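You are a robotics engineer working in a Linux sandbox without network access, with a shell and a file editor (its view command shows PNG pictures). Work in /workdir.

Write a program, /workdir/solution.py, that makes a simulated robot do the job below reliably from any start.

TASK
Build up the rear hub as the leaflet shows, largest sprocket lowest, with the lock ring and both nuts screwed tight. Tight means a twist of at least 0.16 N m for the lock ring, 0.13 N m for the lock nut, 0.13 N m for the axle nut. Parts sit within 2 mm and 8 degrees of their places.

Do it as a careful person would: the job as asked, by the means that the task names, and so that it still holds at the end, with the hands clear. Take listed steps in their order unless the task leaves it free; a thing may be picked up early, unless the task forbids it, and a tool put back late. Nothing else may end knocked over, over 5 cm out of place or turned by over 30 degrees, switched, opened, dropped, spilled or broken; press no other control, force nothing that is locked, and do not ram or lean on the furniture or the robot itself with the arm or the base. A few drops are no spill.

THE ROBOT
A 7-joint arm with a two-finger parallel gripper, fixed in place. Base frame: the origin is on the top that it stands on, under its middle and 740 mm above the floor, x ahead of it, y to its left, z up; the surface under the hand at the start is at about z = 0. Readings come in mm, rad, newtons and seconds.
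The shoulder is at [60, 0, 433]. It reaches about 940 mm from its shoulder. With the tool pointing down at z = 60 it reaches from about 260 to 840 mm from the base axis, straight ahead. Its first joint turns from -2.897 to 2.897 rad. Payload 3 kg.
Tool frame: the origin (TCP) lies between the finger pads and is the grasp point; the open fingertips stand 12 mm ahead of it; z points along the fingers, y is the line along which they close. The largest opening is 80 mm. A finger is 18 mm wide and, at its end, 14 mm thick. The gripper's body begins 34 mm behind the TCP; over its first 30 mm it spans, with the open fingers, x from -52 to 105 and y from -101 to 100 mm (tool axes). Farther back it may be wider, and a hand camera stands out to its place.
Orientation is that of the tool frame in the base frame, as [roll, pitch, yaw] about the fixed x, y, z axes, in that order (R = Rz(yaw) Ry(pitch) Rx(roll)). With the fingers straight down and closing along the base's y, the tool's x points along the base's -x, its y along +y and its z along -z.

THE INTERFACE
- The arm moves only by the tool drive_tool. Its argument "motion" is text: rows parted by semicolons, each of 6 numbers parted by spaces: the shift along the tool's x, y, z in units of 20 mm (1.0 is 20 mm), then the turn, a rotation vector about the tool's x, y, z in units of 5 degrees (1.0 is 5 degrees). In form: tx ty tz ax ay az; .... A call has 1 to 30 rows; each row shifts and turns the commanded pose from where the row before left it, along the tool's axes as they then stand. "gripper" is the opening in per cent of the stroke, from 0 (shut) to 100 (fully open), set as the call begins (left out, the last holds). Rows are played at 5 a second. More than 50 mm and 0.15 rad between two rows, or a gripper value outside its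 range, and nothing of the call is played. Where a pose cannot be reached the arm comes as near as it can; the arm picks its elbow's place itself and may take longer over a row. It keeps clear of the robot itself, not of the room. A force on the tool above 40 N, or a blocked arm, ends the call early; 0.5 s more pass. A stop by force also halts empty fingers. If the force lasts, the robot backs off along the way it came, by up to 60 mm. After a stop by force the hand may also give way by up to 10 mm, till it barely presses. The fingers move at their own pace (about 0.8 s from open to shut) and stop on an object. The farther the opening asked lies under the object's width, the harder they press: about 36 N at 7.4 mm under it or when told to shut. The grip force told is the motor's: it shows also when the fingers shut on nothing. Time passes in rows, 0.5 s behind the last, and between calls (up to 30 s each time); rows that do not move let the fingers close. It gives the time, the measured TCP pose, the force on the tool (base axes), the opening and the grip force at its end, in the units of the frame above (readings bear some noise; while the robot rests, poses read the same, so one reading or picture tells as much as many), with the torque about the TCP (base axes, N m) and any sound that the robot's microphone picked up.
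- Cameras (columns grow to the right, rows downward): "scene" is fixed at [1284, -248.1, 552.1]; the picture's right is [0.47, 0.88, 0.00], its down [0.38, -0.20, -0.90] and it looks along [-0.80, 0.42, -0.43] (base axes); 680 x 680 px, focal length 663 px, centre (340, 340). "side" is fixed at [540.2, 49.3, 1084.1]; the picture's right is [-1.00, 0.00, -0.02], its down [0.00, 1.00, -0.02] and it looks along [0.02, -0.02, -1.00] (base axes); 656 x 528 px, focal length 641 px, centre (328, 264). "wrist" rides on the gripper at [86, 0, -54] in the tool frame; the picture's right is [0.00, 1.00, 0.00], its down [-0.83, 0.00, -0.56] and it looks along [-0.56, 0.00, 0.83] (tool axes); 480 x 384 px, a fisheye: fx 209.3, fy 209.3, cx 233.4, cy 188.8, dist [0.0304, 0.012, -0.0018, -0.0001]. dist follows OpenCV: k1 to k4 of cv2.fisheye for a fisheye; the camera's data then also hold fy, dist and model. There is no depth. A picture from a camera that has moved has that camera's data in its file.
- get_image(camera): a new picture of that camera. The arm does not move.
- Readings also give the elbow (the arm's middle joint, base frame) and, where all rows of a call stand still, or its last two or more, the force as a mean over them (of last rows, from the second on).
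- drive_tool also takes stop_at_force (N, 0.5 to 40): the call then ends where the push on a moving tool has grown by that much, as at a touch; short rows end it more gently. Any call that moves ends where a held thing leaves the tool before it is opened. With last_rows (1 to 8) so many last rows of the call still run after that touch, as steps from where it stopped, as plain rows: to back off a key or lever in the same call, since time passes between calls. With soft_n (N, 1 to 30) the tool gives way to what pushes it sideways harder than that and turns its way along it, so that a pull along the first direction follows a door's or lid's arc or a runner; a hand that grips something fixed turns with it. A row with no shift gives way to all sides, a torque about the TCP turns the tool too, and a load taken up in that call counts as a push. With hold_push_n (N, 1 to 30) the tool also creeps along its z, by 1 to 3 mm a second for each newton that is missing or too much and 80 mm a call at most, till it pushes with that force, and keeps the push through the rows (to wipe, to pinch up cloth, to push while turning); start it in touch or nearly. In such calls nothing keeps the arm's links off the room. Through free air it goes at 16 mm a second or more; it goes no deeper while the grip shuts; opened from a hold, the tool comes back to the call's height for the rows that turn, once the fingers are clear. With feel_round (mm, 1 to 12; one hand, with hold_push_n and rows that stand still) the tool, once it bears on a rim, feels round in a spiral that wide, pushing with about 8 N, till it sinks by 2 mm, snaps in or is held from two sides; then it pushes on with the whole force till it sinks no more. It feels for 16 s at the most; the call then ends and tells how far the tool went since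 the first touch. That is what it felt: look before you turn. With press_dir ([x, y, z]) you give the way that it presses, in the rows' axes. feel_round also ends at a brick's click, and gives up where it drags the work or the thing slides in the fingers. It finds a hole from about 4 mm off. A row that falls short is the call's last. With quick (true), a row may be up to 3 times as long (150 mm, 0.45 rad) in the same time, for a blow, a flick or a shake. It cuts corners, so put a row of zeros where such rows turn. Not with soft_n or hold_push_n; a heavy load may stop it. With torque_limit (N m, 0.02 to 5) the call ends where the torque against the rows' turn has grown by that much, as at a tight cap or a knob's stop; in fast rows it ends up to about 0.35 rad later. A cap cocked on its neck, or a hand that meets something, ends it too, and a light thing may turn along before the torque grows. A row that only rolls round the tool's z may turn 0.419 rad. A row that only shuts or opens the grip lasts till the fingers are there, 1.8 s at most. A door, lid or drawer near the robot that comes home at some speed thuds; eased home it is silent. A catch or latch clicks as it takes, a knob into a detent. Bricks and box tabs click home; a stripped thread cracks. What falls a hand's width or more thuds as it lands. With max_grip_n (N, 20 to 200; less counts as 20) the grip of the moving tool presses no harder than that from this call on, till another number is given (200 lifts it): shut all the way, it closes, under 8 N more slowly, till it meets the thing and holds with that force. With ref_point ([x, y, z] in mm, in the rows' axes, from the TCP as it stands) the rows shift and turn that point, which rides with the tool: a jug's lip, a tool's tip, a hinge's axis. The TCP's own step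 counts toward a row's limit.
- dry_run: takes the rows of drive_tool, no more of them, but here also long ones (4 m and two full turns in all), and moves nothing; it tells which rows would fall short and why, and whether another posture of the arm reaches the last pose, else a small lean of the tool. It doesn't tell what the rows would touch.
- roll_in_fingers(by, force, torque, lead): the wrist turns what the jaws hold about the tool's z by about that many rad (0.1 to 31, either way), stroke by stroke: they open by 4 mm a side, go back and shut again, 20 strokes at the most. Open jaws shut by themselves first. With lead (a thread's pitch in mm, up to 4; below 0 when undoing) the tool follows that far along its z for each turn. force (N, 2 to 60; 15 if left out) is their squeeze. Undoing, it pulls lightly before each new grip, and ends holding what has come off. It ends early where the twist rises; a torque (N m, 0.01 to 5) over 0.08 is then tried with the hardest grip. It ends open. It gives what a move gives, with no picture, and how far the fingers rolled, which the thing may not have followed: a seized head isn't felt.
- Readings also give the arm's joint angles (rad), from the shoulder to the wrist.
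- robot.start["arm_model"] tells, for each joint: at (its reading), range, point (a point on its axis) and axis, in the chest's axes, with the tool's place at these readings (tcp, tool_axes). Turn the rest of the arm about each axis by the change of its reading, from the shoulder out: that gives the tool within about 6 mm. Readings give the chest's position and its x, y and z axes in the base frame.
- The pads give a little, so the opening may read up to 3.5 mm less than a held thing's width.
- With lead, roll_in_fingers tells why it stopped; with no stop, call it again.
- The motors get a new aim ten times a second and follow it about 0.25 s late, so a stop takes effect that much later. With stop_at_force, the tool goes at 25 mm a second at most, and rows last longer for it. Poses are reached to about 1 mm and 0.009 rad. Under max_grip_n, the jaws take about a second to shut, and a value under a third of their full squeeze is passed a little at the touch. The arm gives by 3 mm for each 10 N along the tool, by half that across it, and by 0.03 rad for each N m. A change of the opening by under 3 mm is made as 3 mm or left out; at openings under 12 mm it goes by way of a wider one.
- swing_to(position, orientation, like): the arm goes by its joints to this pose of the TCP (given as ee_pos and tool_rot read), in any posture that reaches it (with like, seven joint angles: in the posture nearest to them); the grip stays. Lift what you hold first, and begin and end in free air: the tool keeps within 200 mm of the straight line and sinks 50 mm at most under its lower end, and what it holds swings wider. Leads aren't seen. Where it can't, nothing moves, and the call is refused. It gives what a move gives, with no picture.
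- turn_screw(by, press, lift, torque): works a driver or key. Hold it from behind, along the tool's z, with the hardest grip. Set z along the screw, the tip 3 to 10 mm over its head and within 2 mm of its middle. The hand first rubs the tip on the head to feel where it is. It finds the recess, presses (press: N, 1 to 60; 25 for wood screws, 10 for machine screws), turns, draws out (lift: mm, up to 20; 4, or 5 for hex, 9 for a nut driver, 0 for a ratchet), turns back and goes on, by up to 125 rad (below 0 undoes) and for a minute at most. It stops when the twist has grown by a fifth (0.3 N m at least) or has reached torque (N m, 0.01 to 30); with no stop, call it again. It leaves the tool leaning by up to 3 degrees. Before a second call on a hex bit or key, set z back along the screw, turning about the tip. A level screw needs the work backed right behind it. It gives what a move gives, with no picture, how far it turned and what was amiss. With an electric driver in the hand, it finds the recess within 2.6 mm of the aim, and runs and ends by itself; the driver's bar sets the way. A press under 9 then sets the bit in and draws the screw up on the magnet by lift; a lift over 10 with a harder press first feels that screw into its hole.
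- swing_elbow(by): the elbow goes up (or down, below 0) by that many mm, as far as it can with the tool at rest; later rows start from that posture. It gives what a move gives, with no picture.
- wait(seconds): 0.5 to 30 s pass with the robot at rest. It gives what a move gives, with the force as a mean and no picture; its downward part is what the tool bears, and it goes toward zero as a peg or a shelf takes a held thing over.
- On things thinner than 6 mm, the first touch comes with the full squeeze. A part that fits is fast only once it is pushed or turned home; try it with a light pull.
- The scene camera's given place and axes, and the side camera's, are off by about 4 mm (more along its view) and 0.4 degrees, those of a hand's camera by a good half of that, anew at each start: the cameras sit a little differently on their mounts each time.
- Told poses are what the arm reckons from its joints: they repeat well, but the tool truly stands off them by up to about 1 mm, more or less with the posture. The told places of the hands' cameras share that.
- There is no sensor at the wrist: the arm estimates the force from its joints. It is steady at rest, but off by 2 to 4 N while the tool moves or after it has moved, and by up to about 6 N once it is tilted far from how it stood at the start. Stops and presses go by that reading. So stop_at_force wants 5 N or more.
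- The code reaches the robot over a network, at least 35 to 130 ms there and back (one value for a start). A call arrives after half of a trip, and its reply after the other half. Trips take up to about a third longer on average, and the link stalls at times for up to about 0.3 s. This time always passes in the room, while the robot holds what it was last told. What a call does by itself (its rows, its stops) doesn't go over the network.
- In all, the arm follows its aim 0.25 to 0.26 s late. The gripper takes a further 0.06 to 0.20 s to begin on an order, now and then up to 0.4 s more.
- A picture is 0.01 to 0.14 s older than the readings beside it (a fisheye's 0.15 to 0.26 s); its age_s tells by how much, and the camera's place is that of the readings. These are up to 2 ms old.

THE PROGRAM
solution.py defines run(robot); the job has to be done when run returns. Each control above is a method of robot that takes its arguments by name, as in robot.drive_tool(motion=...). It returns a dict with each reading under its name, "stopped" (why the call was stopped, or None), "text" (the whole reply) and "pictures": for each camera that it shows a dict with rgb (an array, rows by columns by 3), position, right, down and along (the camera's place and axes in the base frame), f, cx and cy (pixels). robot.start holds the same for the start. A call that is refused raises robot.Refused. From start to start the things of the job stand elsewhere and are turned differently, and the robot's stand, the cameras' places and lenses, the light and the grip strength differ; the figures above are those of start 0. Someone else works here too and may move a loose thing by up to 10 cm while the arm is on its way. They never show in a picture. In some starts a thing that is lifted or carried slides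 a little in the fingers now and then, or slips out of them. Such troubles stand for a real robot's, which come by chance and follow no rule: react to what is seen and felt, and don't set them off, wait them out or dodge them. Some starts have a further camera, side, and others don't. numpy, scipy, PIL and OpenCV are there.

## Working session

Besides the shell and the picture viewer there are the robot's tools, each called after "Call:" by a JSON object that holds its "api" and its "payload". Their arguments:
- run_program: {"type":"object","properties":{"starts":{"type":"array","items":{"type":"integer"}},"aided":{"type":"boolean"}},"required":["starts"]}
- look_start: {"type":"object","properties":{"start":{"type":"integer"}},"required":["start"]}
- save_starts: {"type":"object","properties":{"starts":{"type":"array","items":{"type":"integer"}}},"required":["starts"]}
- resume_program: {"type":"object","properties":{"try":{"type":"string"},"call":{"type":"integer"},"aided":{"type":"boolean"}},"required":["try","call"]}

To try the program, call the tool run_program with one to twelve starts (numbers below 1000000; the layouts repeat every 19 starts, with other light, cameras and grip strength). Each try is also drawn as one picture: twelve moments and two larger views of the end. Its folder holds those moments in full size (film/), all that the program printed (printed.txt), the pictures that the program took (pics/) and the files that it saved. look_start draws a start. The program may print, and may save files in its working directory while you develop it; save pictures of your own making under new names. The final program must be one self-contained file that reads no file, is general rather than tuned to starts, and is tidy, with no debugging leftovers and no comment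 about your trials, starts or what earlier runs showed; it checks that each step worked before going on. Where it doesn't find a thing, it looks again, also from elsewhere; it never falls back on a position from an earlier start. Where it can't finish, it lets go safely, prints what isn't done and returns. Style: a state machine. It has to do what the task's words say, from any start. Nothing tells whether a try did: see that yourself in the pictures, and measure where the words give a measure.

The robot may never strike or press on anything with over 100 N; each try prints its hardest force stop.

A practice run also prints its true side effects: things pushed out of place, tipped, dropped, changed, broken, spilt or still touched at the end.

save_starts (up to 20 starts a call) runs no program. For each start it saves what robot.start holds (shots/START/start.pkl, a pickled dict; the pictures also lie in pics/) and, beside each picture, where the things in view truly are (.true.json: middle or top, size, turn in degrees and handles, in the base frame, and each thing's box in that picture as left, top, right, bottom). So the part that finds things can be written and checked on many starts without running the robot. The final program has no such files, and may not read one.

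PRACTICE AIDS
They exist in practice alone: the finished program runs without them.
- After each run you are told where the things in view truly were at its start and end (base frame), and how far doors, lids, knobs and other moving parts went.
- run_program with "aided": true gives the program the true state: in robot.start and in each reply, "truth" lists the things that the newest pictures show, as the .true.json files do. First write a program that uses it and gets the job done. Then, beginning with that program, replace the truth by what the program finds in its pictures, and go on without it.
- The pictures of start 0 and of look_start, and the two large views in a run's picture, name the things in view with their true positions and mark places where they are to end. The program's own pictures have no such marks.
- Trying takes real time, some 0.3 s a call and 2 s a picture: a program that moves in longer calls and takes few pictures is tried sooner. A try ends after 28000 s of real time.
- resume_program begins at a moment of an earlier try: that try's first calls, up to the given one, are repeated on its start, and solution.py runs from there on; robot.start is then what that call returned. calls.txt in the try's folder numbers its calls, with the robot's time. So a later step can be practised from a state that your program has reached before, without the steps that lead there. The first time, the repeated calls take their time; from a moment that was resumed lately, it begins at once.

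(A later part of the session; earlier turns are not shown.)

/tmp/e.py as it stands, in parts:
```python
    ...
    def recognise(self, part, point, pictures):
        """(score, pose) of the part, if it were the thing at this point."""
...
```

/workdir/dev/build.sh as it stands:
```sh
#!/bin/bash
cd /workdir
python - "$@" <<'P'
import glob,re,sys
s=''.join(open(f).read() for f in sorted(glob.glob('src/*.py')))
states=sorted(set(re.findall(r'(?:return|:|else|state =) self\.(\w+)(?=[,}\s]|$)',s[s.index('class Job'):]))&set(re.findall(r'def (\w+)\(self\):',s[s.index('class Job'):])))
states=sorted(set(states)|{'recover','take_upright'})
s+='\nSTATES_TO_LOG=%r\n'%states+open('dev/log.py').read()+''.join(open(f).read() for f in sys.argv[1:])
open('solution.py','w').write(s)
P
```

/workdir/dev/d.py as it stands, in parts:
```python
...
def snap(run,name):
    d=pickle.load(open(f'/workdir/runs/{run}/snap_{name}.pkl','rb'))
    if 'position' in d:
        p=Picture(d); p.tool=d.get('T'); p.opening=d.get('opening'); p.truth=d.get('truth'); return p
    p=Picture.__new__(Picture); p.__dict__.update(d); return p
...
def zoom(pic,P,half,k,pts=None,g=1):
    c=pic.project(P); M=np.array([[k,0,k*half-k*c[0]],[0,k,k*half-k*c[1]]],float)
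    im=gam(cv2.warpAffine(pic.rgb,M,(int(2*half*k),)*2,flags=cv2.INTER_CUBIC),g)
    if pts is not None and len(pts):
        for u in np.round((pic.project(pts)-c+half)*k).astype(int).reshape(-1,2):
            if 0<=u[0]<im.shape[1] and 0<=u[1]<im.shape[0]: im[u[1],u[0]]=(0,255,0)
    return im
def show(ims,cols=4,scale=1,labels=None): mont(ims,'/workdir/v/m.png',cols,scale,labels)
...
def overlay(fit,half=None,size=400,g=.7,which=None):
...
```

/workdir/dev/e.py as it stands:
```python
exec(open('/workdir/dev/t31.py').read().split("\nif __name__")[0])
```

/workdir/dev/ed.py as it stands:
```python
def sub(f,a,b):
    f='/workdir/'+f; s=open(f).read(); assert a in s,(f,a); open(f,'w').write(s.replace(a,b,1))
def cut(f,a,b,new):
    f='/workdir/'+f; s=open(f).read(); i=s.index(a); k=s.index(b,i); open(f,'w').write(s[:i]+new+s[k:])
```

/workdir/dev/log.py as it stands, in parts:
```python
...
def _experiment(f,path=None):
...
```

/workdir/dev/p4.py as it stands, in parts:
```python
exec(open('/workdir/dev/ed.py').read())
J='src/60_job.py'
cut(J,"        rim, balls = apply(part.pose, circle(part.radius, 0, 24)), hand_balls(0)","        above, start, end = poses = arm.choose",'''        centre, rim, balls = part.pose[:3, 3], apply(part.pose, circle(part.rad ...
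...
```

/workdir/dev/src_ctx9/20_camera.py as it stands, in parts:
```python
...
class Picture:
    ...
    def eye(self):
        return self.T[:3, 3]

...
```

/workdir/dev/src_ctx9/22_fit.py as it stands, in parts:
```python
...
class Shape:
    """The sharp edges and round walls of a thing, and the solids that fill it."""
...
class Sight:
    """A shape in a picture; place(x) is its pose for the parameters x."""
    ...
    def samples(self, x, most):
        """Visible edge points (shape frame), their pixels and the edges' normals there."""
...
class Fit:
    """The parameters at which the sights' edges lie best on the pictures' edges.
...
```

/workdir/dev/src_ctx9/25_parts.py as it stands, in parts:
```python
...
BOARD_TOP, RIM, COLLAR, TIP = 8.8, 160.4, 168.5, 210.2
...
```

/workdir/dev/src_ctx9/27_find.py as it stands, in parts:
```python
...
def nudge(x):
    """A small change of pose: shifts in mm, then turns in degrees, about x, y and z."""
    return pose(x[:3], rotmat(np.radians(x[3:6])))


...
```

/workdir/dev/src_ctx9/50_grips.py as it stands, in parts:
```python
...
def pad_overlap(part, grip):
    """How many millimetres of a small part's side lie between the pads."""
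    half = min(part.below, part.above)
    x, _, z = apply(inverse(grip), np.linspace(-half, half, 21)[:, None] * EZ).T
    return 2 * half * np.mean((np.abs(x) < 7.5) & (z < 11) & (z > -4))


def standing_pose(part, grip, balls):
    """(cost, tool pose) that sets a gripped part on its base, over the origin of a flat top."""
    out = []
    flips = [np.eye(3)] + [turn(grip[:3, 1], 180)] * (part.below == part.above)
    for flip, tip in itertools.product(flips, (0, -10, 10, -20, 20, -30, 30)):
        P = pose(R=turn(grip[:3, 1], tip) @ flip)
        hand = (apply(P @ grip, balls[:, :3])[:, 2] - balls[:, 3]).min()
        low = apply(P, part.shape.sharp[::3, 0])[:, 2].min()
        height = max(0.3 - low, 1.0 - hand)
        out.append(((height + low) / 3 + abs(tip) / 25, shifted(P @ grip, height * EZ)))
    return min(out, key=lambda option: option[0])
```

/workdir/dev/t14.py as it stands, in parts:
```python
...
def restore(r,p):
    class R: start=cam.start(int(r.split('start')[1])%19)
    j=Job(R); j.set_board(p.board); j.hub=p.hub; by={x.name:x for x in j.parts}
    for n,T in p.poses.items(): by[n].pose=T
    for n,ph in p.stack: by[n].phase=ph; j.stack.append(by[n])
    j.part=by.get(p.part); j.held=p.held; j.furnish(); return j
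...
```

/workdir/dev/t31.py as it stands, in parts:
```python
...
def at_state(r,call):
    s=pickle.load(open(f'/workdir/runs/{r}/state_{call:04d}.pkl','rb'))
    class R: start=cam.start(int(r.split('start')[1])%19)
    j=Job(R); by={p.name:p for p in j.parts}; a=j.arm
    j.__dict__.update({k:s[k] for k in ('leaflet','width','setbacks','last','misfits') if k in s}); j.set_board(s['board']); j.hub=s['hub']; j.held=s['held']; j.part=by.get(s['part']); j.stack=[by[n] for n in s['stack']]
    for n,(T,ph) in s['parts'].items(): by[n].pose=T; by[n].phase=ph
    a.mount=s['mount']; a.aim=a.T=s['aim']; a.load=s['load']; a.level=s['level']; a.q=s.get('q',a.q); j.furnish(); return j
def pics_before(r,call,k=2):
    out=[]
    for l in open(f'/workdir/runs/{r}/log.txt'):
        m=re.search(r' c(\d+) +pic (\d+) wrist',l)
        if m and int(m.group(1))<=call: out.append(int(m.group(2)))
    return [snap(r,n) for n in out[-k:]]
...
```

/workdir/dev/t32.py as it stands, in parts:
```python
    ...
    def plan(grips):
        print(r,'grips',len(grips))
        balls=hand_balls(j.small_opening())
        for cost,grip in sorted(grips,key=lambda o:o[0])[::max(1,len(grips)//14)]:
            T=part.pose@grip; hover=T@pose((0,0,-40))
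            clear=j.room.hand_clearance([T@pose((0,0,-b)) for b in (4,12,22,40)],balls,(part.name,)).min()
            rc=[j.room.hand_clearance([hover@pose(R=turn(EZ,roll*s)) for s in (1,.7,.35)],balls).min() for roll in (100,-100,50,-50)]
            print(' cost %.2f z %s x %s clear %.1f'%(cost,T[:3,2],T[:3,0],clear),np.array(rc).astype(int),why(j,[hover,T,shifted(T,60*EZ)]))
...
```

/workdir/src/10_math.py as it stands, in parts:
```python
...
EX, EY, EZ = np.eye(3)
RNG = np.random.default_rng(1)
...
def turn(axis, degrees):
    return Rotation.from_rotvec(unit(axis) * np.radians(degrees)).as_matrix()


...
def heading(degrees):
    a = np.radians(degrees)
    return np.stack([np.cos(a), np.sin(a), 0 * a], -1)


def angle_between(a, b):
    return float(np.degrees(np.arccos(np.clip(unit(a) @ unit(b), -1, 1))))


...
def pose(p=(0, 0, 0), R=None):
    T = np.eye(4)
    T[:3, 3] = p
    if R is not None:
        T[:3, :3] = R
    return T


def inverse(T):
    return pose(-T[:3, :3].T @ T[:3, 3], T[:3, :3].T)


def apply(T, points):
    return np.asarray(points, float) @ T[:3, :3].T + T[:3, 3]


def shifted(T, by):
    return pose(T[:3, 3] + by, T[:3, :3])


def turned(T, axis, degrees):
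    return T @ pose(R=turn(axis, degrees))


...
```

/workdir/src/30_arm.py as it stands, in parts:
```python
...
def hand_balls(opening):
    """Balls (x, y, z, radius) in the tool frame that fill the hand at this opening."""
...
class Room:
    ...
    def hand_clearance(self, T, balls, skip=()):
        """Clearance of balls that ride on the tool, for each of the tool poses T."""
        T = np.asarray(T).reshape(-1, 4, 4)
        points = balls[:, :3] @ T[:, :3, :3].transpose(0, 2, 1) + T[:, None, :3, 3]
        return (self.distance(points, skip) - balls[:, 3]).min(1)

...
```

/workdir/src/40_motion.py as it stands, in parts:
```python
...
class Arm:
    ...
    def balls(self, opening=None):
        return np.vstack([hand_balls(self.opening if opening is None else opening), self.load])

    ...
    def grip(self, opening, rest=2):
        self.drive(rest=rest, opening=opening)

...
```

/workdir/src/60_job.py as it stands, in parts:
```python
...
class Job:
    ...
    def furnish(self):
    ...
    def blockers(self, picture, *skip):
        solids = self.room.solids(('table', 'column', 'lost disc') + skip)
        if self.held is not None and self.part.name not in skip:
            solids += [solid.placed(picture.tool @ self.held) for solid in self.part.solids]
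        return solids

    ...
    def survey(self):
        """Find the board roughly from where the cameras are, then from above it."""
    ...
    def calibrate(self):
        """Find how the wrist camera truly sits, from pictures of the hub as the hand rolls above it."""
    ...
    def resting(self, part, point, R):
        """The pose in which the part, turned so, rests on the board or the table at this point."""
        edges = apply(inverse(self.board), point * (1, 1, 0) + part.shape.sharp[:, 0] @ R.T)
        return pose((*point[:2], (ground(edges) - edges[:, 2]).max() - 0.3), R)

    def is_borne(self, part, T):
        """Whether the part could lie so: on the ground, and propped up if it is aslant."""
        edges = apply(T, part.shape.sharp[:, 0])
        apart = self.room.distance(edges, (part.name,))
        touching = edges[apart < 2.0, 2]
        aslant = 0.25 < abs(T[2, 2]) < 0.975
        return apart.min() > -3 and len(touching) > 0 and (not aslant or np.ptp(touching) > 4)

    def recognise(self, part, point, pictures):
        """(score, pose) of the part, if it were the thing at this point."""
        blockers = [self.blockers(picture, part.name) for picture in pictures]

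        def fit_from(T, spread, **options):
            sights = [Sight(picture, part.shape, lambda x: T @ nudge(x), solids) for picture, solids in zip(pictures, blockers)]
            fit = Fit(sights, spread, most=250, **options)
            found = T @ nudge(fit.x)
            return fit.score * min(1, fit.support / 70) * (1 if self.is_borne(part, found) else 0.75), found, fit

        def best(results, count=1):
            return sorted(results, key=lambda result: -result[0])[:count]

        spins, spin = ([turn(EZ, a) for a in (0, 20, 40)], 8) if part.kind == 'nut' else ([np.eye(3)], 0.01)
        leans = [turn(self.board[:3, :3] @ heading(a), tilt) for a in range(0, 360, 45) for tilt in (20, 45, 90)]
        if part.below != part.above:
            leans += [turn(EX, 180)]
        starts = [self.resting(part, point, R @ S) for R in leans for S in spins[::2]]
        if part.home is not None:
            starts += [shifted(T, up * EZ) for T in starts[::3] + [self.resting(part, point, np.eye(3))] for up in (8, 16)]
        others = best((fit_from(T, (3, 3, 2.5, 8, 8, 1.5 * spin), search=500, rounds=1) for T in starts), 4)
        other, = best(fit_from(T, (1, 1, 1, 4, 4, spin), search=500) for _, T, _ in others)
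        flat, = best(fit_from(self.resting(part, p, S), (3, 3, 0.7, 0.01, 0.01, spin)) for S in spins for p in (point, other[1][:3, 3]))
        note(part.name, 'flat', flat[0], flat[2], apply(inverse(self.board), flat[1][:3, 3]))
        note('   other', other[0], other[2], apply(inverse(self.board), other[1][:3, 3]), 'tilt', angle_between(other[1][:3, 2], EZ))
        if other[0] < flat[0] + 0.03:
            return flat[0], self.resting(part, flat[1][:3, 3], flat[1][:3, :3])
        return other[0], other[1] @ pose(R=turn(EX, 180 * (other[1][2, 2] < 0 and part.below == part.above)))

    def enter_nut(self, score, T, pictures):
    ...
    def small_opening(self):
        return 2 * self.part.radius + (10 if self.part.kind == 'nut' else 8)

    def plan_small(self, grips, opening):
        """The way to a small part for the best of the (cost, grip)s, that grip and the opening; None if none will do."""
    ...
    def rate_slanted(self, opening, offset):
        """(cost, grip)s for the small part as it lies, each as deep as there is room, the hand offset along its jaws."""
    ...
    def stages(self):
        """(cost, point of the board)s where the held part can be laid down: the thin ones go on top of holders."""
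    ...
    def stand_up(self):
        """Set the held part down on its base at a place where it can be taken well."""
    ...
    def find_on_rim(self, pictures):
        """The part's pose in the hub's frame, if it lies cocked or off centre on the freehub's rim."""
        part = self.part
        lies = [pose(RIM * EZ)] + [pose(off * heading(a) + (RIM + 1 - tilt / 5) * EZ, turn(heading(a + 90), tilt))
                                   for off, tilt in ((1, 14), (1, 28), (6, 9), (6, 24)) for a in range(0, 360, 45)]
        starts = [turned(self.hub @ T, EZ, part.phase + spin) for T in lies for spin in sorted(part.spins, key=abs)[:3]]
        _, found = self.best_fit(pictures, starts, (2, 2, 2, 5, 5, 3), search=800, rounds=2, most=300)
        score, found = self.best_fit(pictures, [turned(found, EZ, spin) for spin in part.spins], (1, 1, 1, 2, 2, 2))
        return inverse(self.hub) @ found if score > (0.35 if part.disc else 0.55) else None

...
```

```bash
cd /workdir && cat > /tmp/a.py <<'E'
exec(open('/workdir/dev/e.py').read())
ims=[]
for r,ns,h in (('032_start132',(45,46,47),45),('032_start134',(37,38,39),45),('032_start140',(52,53,54),45),('032_start139',(14,15,16),110)):
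  for n in ns:
    p=snap(r,n); top=apply(p.hub,(0,0,160))
    ims.append(zoom(p,top,h,130/h,None,.7))
  print(r,[(apply(inverse(p.hub),t['centre']),t['tilt']) for t in p.truth if t['centre'][2]>150])
show(ims,6)
j=at_state('032_start137',674); arm=j.arm; arm.opening=26.4; part=j.part
print(j.held)
c,tool=standing_pose(part,inverse(j.held),hand_balls(arm.opening)); print(c,tool)
print(j.stages())
for (cost,point) in j.stages():
    print(point,[int(j.room.hand_clearance([shifted(j.board@pose(point,turn(EZ,yaw))@tool,h*EZ) for h in (5,20,40)],hand_balls(min(80,j.width+13))).min()) for yaw in range(0,360,30)])
E
python /tmp/a.py
```

```text
032_start132 [(array([  3.38,  -6.11, 156.76]), 48)]
032_start134 [(array([  3.58,  -0.9 , 157.05]), 40)]
032_start140 [(array([ -2.33,  -4.38, 156.85]), 40)]
032_start139 [(array([  2.5 ,   5.41, 156.83]), 50)]
[[-0.35  0.41  0.84  6.95]
 [-0.77 -0.64 -0.    0.  ]
 [ 0.54 -0.65  0.54 11.84]
 [ 0.    0.    0.    1.  ]]
19.420291030537754 [[-0.03 -0.77  0.64 -7.39]
 [ 0.03 -0.64 -0.77  8.85]
 [ 1.   -0.    0.04 56.23]
 [ 0.    0.    0.    1.  ]]
[(0.0, (-20, -140, 8.8)), (0.0, (50, -140, 8.8)), (np.float32(0.19474131), (120, -140, 8.8)), (0.0, (130, -80, 8.8)), (np.float32(0.20000026), (190, -70, 8.8)), (0.0, (250, -80, 8.8)), (np.float32(0.46684152), (255, -145, 8.8))]
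(-20, -140, 8.8) [-23, -7, -6, 6, 14, 14, 7, 6, 2, -26, -42, -30]
(50, -140, 8.8) [-28, -14, -3, 6, 14, 14, 7, 6, 0, 2, -25, -42]
(120, -140, 8.8) [-31, -20, 6, 6, 14, 14, 7, -4, -5, 6, -9, -9]
(130, -80, 8.8) [-26, -41, -21, 3, 6, 6, -5, 6, 6, -9, -8, -14]
(190, -70, 8.8) [-4, -19, -12, 6, -5, -5, -8, -22, -35, -8, -8, -11]
(250, -80, 8.8) [-5, -5, 6, -5, 6, -5, -43, -58, -75, -56, -17, -10]
(255, -145, 8.8) [-2, -5, -5, 6, 14, 12, -4, -43, -71, -75, -52, -15]
```

View /workdir/v/m.png

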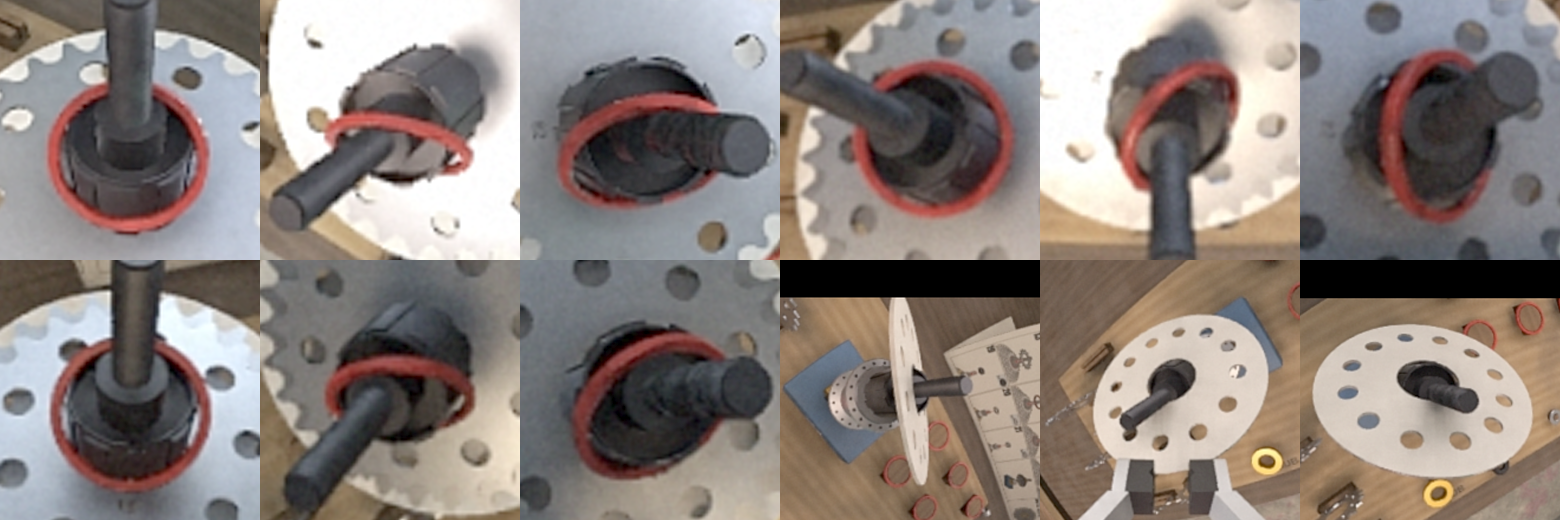

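```bash
cd /workdir && grep -n "dust seal\(flat\| flat\)" -A1 runs/032_start137/log.txt | cut -c1-230 | awk '$0 ~ /flat 0\.[3-9]|other 0\.[3-9]/' | head -20; grep -n "FOUND" runs/032_start137/log.txt; echo; grep -n "dust seal flat" -A1 runs/030_start118/log.txt | cut -c1-230 | awk '$0 ~ /flat 0\.[3-9]|other 0\.[3-9]/' | head; cat > /tmp/a.py <<'E'
exec(open('/workdir/dev/e.py').read())
ims=[]
j=at_state('032_start137',658); P=j.part.pose; print(P)
for n in (140,141):
    p=snap('032_start137',n); ims.append(zoom(p,P[:3,3],45,4,None,.5))
    s=Sight(p,j.part.shape,lambda x:P); ims.append(zoom(p,P[:3,3],45,4,apply(P,s.samples(np.zeros(1),800)[0]),.5))
print([t for t in p.truth if 'seal' in t['name']])
show(ims,4)
E
python /tmp/a.py
```

```text
563-1169.4 c606    other 0.52 x[  0.19   0.35   1.17  -8.87 -13.11  -0.  ] err[0.08 0.08 0.14 0.9  1.06 0.01] score 0.52 sup 144 [  27.2  -182.42    9.57] tilt 146.28  #162
743:1609.0 c757 dust seal flat 0.40 x[-0.02 -0.05  2.36 -0.    0.    0.  ] err[0.08 0.1  0.14 0.01 0.01 0.01] score 0.53 sup 187 [  42.15 -138.8    13.26]  #225
744-1609.0 c757    other 0.79 x[-0.  0.  0. -0. -0.  0.] err[0.08 0.1  0.14 0.7  0.7  0.01] score 0.79 sup 208 [  42.17 -138.84   13.34] tilt 179.10  #226
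810:1711.9 c805 dust seal flat 0.51 x[-7.53 -1.03  2.14 -0.    0.    0.  ] err[0.08 0.17 0.22 0.01 0.01 0.01] score 0.51 sup 182 [  52.96 -114.98   13.04]  #242
811-1711.9 c805    other 0.78 x[-0.01  0.03  0.03 -0.04 -0.02  0.  ] err[0.08 0.18 0.22 0.63 0.82 0.01] score 0.78 sup 207 [  53.04 -115.     13.12] tilt 179.39  #243
556:1146.1 c602 FOUND lock ring 0.74 
568:1169.4 c606 FOUND dust seal 0.52 
580:1198.2 c611 FOUND axle nut 0.51 
593:1229.1 c618 FOUND axle nut 0.79 
606:1251.0 c622 FOUND axle sleeve 0.79 
749:1609.0 c757 FOUND dust seal 0.79 
816:1711.9 c805 FOUND dust seal 0.78 

424- 685.5 c450    other 0.53 x[ 0.   -0.   -0.01 -0.05  0.09 -0.  ] err[0.11 0.09 0.1  0.6  0.59 0.01] score 0.53 sup 158 [  26.94 -182.61    9.59] tilt 35.81  #123
528- 993.1 c528    other 0.54 x[ 0.    0.   -0.    0.01 -0.04  0.  ] err[0.11 0.09 0.1  0.62 0.6  0.01] score 0.54 sup 158 [  27.49 -183.02    9.29] tilt 34.95  #159
550:1054.0 c552 dust seal flat 0.62 x[-0.    0.01 -0.22  0.   -0.   -0.  ] err[0.08 0.12 0.15 0.01 0.01 0.01] score 0.62 sup 158 [130.39 -80.42  10.68]  #165
551-1054.0 c552    other 0.62 x[-0.01 -0.01 -0.01 -0.11  0.06 -0.  ] err[0.08 0.12 0.15 0.64 0.69 0.01] score 0.62 sup 158 [130.39 -80.41  10.67] tilt 0.05  #166
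[[   0.92    0.07   -0.39  431.51]
 [  -0.1    -0.92   -0.39 -279.43]
 [  -0.39    0.4    -0.83    9.55]
 [   0.      0.      0.      1.  ]]
[{'name': 'dust seal', 'centre': [433.0, -279.0, 11.0], 'size': [28.0, 28.0, 8.0], 'yaw': -25.0, 'tilt': 35, 'foot_top_z': [-3.0, 25.0]}]
```

View /workdir/v/m.png

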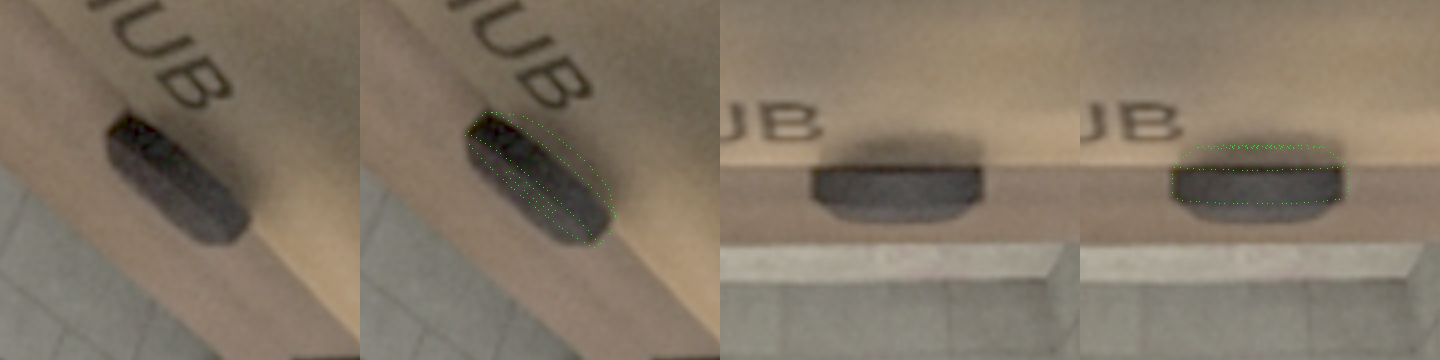

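```bash
cd /workdir && cat > /tmp/a.py <<'E'
exec(open('/workdir/dev/e.py').read())
r='032_start137'; P=pics_before(r,606); j=restore(r,P[0]); part=[p for p in j.parts if p.name=='dust seal'][0]
for p in j.parts:
    if p.small and p.home is None: p.pose=None
j.furnish()
def note(*a):
    if 'other' in a[0] or 'flat' in a[1:2]: print(a[0],a[1] if 'other' in a[0] else a[2],a[-1])
pt=np.array([432,-279,12.])
for i in range(4): j.recognise(part,pt+RNG.normal(0,2,3),P)
B=j.blockers(P[0],part.name); ims=[]
for tilt in (35,146):
  best=None
  for a in range(0,360,30):
    T=pose(pt-2*EZ,turn(heading(a),tilt)); f=Fit([Sight(p,part.shape,lambda x,T=T:T@nudge(x),B) for p in P],(2,2,2,6,6,.01))
    F=T@nudge(f.x)
    if abs(angle_between(F[:3,2],EZ)-tilt)<25 and (best is None or f.score>best[0].score): best=f,F
  print(tilt,best[0].score,best[0].support,best[1][:3,3],best[1][:3,2],j.is_borne(part,best[1])); ims+=overlay(best[0],40,300,.5)
show(ims,4)
E
python /tmp/a.py
```

```text
dust seal 0.18643052239874333 [  27.21 -182.87   11.98]
   other 0.5037599670275478 35.03506394195096
dust seal 0.1871432172036431 [  27.18 -182.86   11.97]
   other 0.517606382007238 146.69030623327907
dust seal 0.18750468533211948 [  27.17 -182.86   11.98]
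   other 0.5218961529318408 146.12803363095836
dust seal 0.18752086468579213 [  27.17 -182.85   11.98]
   other 0.5152297757924295 146.98919079501934
35 0.5036317403375946 176.67401451042815 [ 431.48 -279.46    9.51] [0.41 0.4  0.82] True
146 0.5319678849926132 145.65280691097746 [ 431.51 -279.42    9.53] [-0.42 -0.4  -0.82] True
```

View /workdir/v/m.png

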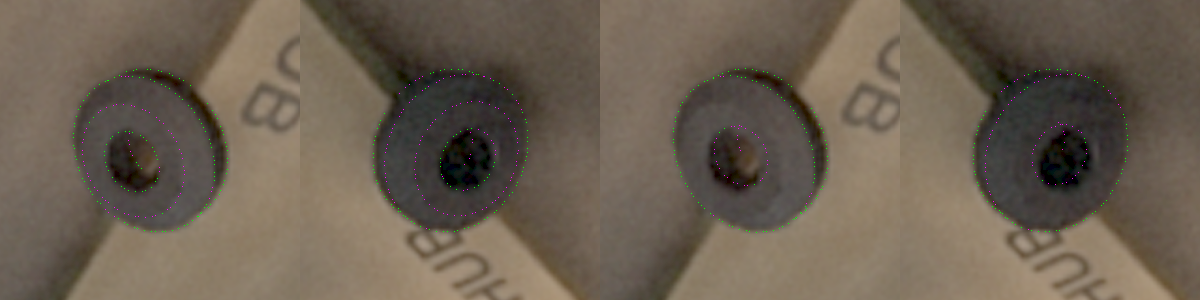

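```bash
cd /workdir && cat > /tmp/p.py <<'E'
exec(open('/workdir/dev/ed.py').read())
J='src/60_job.py'
sub(J,"""        def fit_from(T, spread, **options):
            sights = [Sight(picture, part.shape, lambda x: T @ nudge(x), solids) for picture, solids in zip(pictures, blockers)]
            fit = Fit(sights, spread, most=250, **options)""","""        def fit_from(T, spread, most=250, **options):
            sights = [Sight(picture, part.shape, lambda x: T @ nudge(x), solids) for picture, solids in zip(pictures, blockers)]
            fit = Fit(sights, spread, most=most, **options)""")
sub(J,"""        return other[0], other[1] @ pose(R=turn(EX, 180 * (other[1][2, 2] < 0 and part.below == part.above)))
""","""        if part.below == part.above:
            return other[0], turned(other[1], EX, 180 * (other[1][2, 2] < 0))
        either_way = [fit_from(turned(other[1], EX, flip), (0.5, 0.5, 1, 3, 3, 0.01), 2000, search=500) for flip in (0, 180)]
        note('either way', *[(round(fit.support), round(T[2, 2], 2)) for _, T, fit in either_way])
        return other[0], max(either_way, key=lambda result: result[2].support * (1 + 0.02 * result[1][2, 2]))[1]
""")
sub(J,"""        lies = [pose(RIM * EZ)] + [pose(off * heading(a) + (RIM + 1 - tilt / 5) * EZ, turn(heading(a + 90), tilt))
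                                   for off, tilt in ((1, 14), (1, 28), (6, 9), (6, 24)) for a in range(0, 360, 45)]""",
"""        lies = [pose(RIM * EZ)] + [pose(off * heading(a) + (RIM + 0.5 - tilt / 11) * EZ, turn(heading(a + 90), tilt))
                                   for off, tilt in ((1, 14), (2, 28), (6, 9), (6, 24), (4, 38), (6, 49)) for a in range(0, 360, 30)]""")
sub(J,"cocked or off centre on the freehub's rim","cocked or off centre on the freehub's rim, or hangs from it")
G='src/50_grips.py'
cut(G,"def standing_pose(","    return min(out, key",'''def standing_pose(part, grip, balls):
    """(cost, tool pose) that sets a gripped part on its base, over the origin of a flat top.
    A part that has to be turned over may be let go on its edge, to topple the rest of the way."""
    out, two_faced = [], part.below == part.above
    flips = [np.eye(3)] + [turn(grip[:3, 1], 180)] * two_faced
    for flip, tip in itertools.product(flips, range(-30, 31, 10) if two_faced else range(-80, 81, 10)):
        P = pose(R=turn(grip[:3, 1], tip) @ flip)
        hand = (apply(P @ grip, balls[:, :3])[:, 2] - balls[:, 3]).min()
        low = apply(P, part.shape.sharp[::3, 0])[:, 2].min()
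        height = max(0.3 - low, 1.0 - hand)
        lean = angle_between((P @ grip)[:3, 2], -EZ)
        out.append(((height + low) / 3 + abs(tip) / 25 + max(0, lean - 70) / 3, shifted(P @ grip, height * EZ)))
''')
E
python /tmp/p.py; cat > /tmp/a.py <<'E'
exec(open('/workdir/dev/e.py').read())
import time
def note(*a):
    if a[0] in('either way',): print('  ',*a)
    if a[0]=='fit': print('  fit',a[1],'%.2f'%a[2],'sup %d'%a[3].support)
r='032_start137'
for c,pt in ((606,(432,-279,12.)),(757,None),(805,None)):
    P=pics_before(r,c); j=restore(r,P[0]); part=[p for p in j.parts if p.name=='dust seal'][0]
    for p in j.parts:
        if p.small and p.home is None: p.pose=None
    j.furnish(); pt=np.array([t for t in P[0].truth if 'seal' in t['name']][0]['centre'])
    s,T=j.recognise(part,pt,P); print(c,s,T[2,2])
for r,ns in (('032_start132',(45,46,47)),('032_start134',(37,38,39)),('032_start140',(52,53,54)),('032_start139',(14,15,16))):
    P=[snap(r,n) for n in ns]; j=restore(r,P[2]); t=time.process_time(); j.part.phase=at_state(r,int(re.findall(r'c(\d+) DROP',open(f'runs/{r}/log.txt').read())[-1])).part.phase
    f=j.find_on_rim(P); print(r,f if f is None else (f[:3,3],angle_between(f[:3,2],EZ)),time.process_time()-t)
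E
timeout 580 python /tmp/a.py
```

```text
   either way (145, np.float64(-0.82)) (175, np.float64(0.82))
606 0.5240277707002159 0.8205009639049688
   either way (208, np.float64(-1.0)) (190, np.float64(1.0))
757 0.7850212031234527 -0.9998756645984983
   either way (207, np.float64(-1.0)) (186, np.float64(1.0))
805 0.7841331369475146 -0.999942352070136
  fit spacer 1 0.72 sup 351
  fit spacer 1 0.72 sup 358
032_start132 (array([  2.93,  -5.69, 156.62]), 48.7466475161142) 16.497653119
  fit spacer 2 0.68 sup 347
  fit spacer 2 0.68 sup 349
032_start134 (array([  4.25,  -1.09, 156.47]), 40.23099467838646) 16.692791107
  fit spacer 2 0.66 sup 339
  fit spacer 2 0.66 sup 355
032_start140 (array([ -1.58,  -4.8 , 156.68]), 40.96724600615652) 16.586828521999998
  fit spoke guard 0.66 sup 439
  fit spoke guard 0.65 sup 1019
032_start139 (array([  2.48,   5.52, 156.55]), 50.353543794689614) 56.238867115
```

```bash
cd /workdir && cat > /tmp/b.py <<'E'
exec(open('/workdir/dev/e.py').read())
import time
class Stop(Exception): pass
for r in ('032_start138','032_start133'):
  c=int(re.findall(r'c(\d+) == fetch lock ring',open(f'runs/{r}/log.txt').read())[-1])
  for name in ('lock ring','dust seal'):
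    for xy in ((50,-140),(-100,-205),(250,-80)):
        j=at_state(r,c); arm=j.arm; part=j.part=[p for p in j.parts if p.name==name][0]
        for p in j.parts:
            if p.small and p.home is None: p.pose=None
        part.pose=j.resting(part,apply(j.board,(*xy,0)),turn(EX,180)); j.furnish(); t=time.process_time()
        op=j.small_opening(); plan=j.plan_small(j.rate_slanted(op,0),op)
        if plan is None: print(r,name,xy,'no plan'); continue
        grip=plan[1]; T=part.pose@grip; j.held=inverse(grip); j.width=arm.opening=2*part.radius; arm.T=arm.aim=shifted(T,60*EZ); part.pose=None; j.furnish()
        c0,tool=standing_pose(part,grip,hand_balls(arm.opening)); L=tool@j.held
        msg='pick lean %.0f (x up %.2f) overlap %.1f | put lean %.0f tip %.0f drop %.1f'%(angle_between(T[:3,2],-EZ),T[2,0],pad_overlap(part,grip),angle_between(tool[:3,2],-EZ),angle_between(L[:3,2],EZ),apply(L,part.shape.sharp[:,0])[:,2].min())
        def go(poses): raise Stop(apply(inverse(j.board),(poses[1]@j.held)[:3,3]))
        arm.go=go
        try: j.stand_up()
        except (Stop,Trouble) as e: print(r,name,xy,msg,e,'cpu %.0f'%(time.process_time()-t))
E
timeout 580 python /tmp/b.py
```

```text
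032_start138 lock ring (50, -140) pick lean 32 (x up -0.53) overlap 3.5 | put lean 68 tip 80 drop 11.7 [  50.   -140.     40.55] cpu 19
032_start138 lock ring (-100, -205) pick lean 24 (x up -0.41) overlap 4.1 | put lean 76 tip 80 drop 22.7 [ -20.   -140.     51.56] cpu 15
032_start138 lock ring (250, -80) pick lean 24 (x up -0.41) overlap 2.1 | put lean 76 tip 80 drop 18.8 [ 255.   -145.     47.68] cpu 14
032_start138 dust seal (50, -140) pick lean 32 (x up -0.53) overlap 3.4 | put lean 68 tip 80 drop 14.6 [  50.   -140.     37.49] cpu 19
032_start138 dust seal (-100, -205) pick lean 24 (x up -0.41) overlap 2.5 | put lean 76 tip 80 drop 21.6 [ -20.   -140.     44.53] cpu 14
032_start138 dust seal (250, -80) pick lean 24 (x up -0.41) overlap 2.5 | put lean 76 tip 80 drop 21.6 [ 255.   -145.     44.53] cpu 14
032_start133 lock ring (50, -140) pick lean 32 (x up -0.53) overlap 3.5 | put lean 68 tip 80 drop 11.7 [ -20.   -140.     40.55] cpu 19
032_start133 lock ring (-100, -205) pick lean 24 (x up -0.41) overlap 4.1 | put lean 76 tip 80 drop 22.7 [ -20.   -140.     51.56] cpu 16
032_start133 lock ring (250, -80) pick lean 24 (x up -0.41) overlap 2.1 | put lean 76 tip 80 drop 18.8 [130.   -80.    47.68] cpu 10
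032_start133 dust seal (50, -140) pick lean 32 (x up -0.53) overlap 3.4 | put lean 68 tip 80 drop 14.6 [  50.   -140.     37.49] cpu 19
032_start133 dust seal (-100, -205) pick lean 24 (x up -0.41) overlap 2.5 | put lean 76 tip 80 drop 21.6 [ -20.   -140.     44.53] cpu 18
032_start133 dust seal (250, -80) pick lean 32 (x up -0.53) overlap 2.3 | put lean 68 tip 80 drop 14.2 [ 255.   -145.     37.12] cpu 10
```

```bash
cd /workdir && cat dev/xr.py dev/resumes.txt; cat > dev/x11.py <<'E'

def _flips(j):
    G=globals(); normal=standing_pose; mode={'down':False}
    def sp(part,grip,balls):
        if not mode['down']: return normal(part,grip,balls)
        F=pose(R=turn(grip[:3,1],180))
        class P: below,above=part.above,part.below; shape=Shape()
        P.shape.sharp=part.shape.sharp@F[:3,:3].T
        return normal(P,F@grip,balls)
    G['standing_pose']=sp
    j.survey(); j.calibrate(); by={p.name:p for p in j.parts}
    def drive_until(state,done):
        j.steps=j.presses=0
        for _ in range(40):
            if state==j.fetch and j.part.pose is not None and done(): return True
            if state==j.take_upright and mode['down']: state=j.take_slanted
            try: state=state()
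            except (Trouble,j.arm.robot.Refused) as t: note('TROUBLE',t); j.setbacks+=1; state=j.recover
            if state in (j.carry,j.onto_axle): state=j.stand_up
            if j.setbacks>5: return False
    for name in ('lock ring','dust seal'):
        j.part=by[name]; j.setbacks=j.scans=j.misses=j.width=0; j.last=j.part.pose
        for down in (True,False):
            mode['down']=down
            ok=drive_until(j.fetch,lambda:j.part.pose[2,2]*(-1 if down else 1)>.99)
            note('RESULT',name,down,ok,j.presses,j.setbacks); print(name,'down' if down else 'up',ok,'puts',j.presses,'setbacks',j.setbacks)
            if not ok: break
        if j.held is not None: return
run=_experiment(_flips)
E
dev/build.sh dev/x11.py
```

```text
def run(robot):
    import re
    t=float(robot.start['t']); found=[]
    for r,c,state,more in RESUMES:
        for l in open('/workdir/runs/%s/calls.txt'%r):
            w=l.split()
            if w and w[0]==str(c): found.append((abs(float(w[1])-t),r,c,state,more))
    _,r,c,state,more=min(found)
    def f(j):
        _J['tmax']=t+1200; n=len(j.stack); j.setbacks=min(j.setbacks,1); print('resumed',r,c); note('resumed',r,c)
        nxt=Job.next_part; Job.next_part=lambda s: None if len(s.stack)>=n+more else nxt(s)
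        j.survey=getattr(j,state); j.run(); print('fitted',len(j.stack)-n)
    _experiment(f,'/workdir/runs/%s/state_%04d.pkl'%(r,c))(robot)
RESUMES=eval(open('/workdir/dev/resumes.txt').read())
[('023_start90',105,'stand_in_slot',1),('023_start90',380,'recover',1),('023_start89',478,'recover',1),('023_start91',597,'recover',1),('023_start88',315,'recover',1),('023_start95',78,'recover',1)]
```

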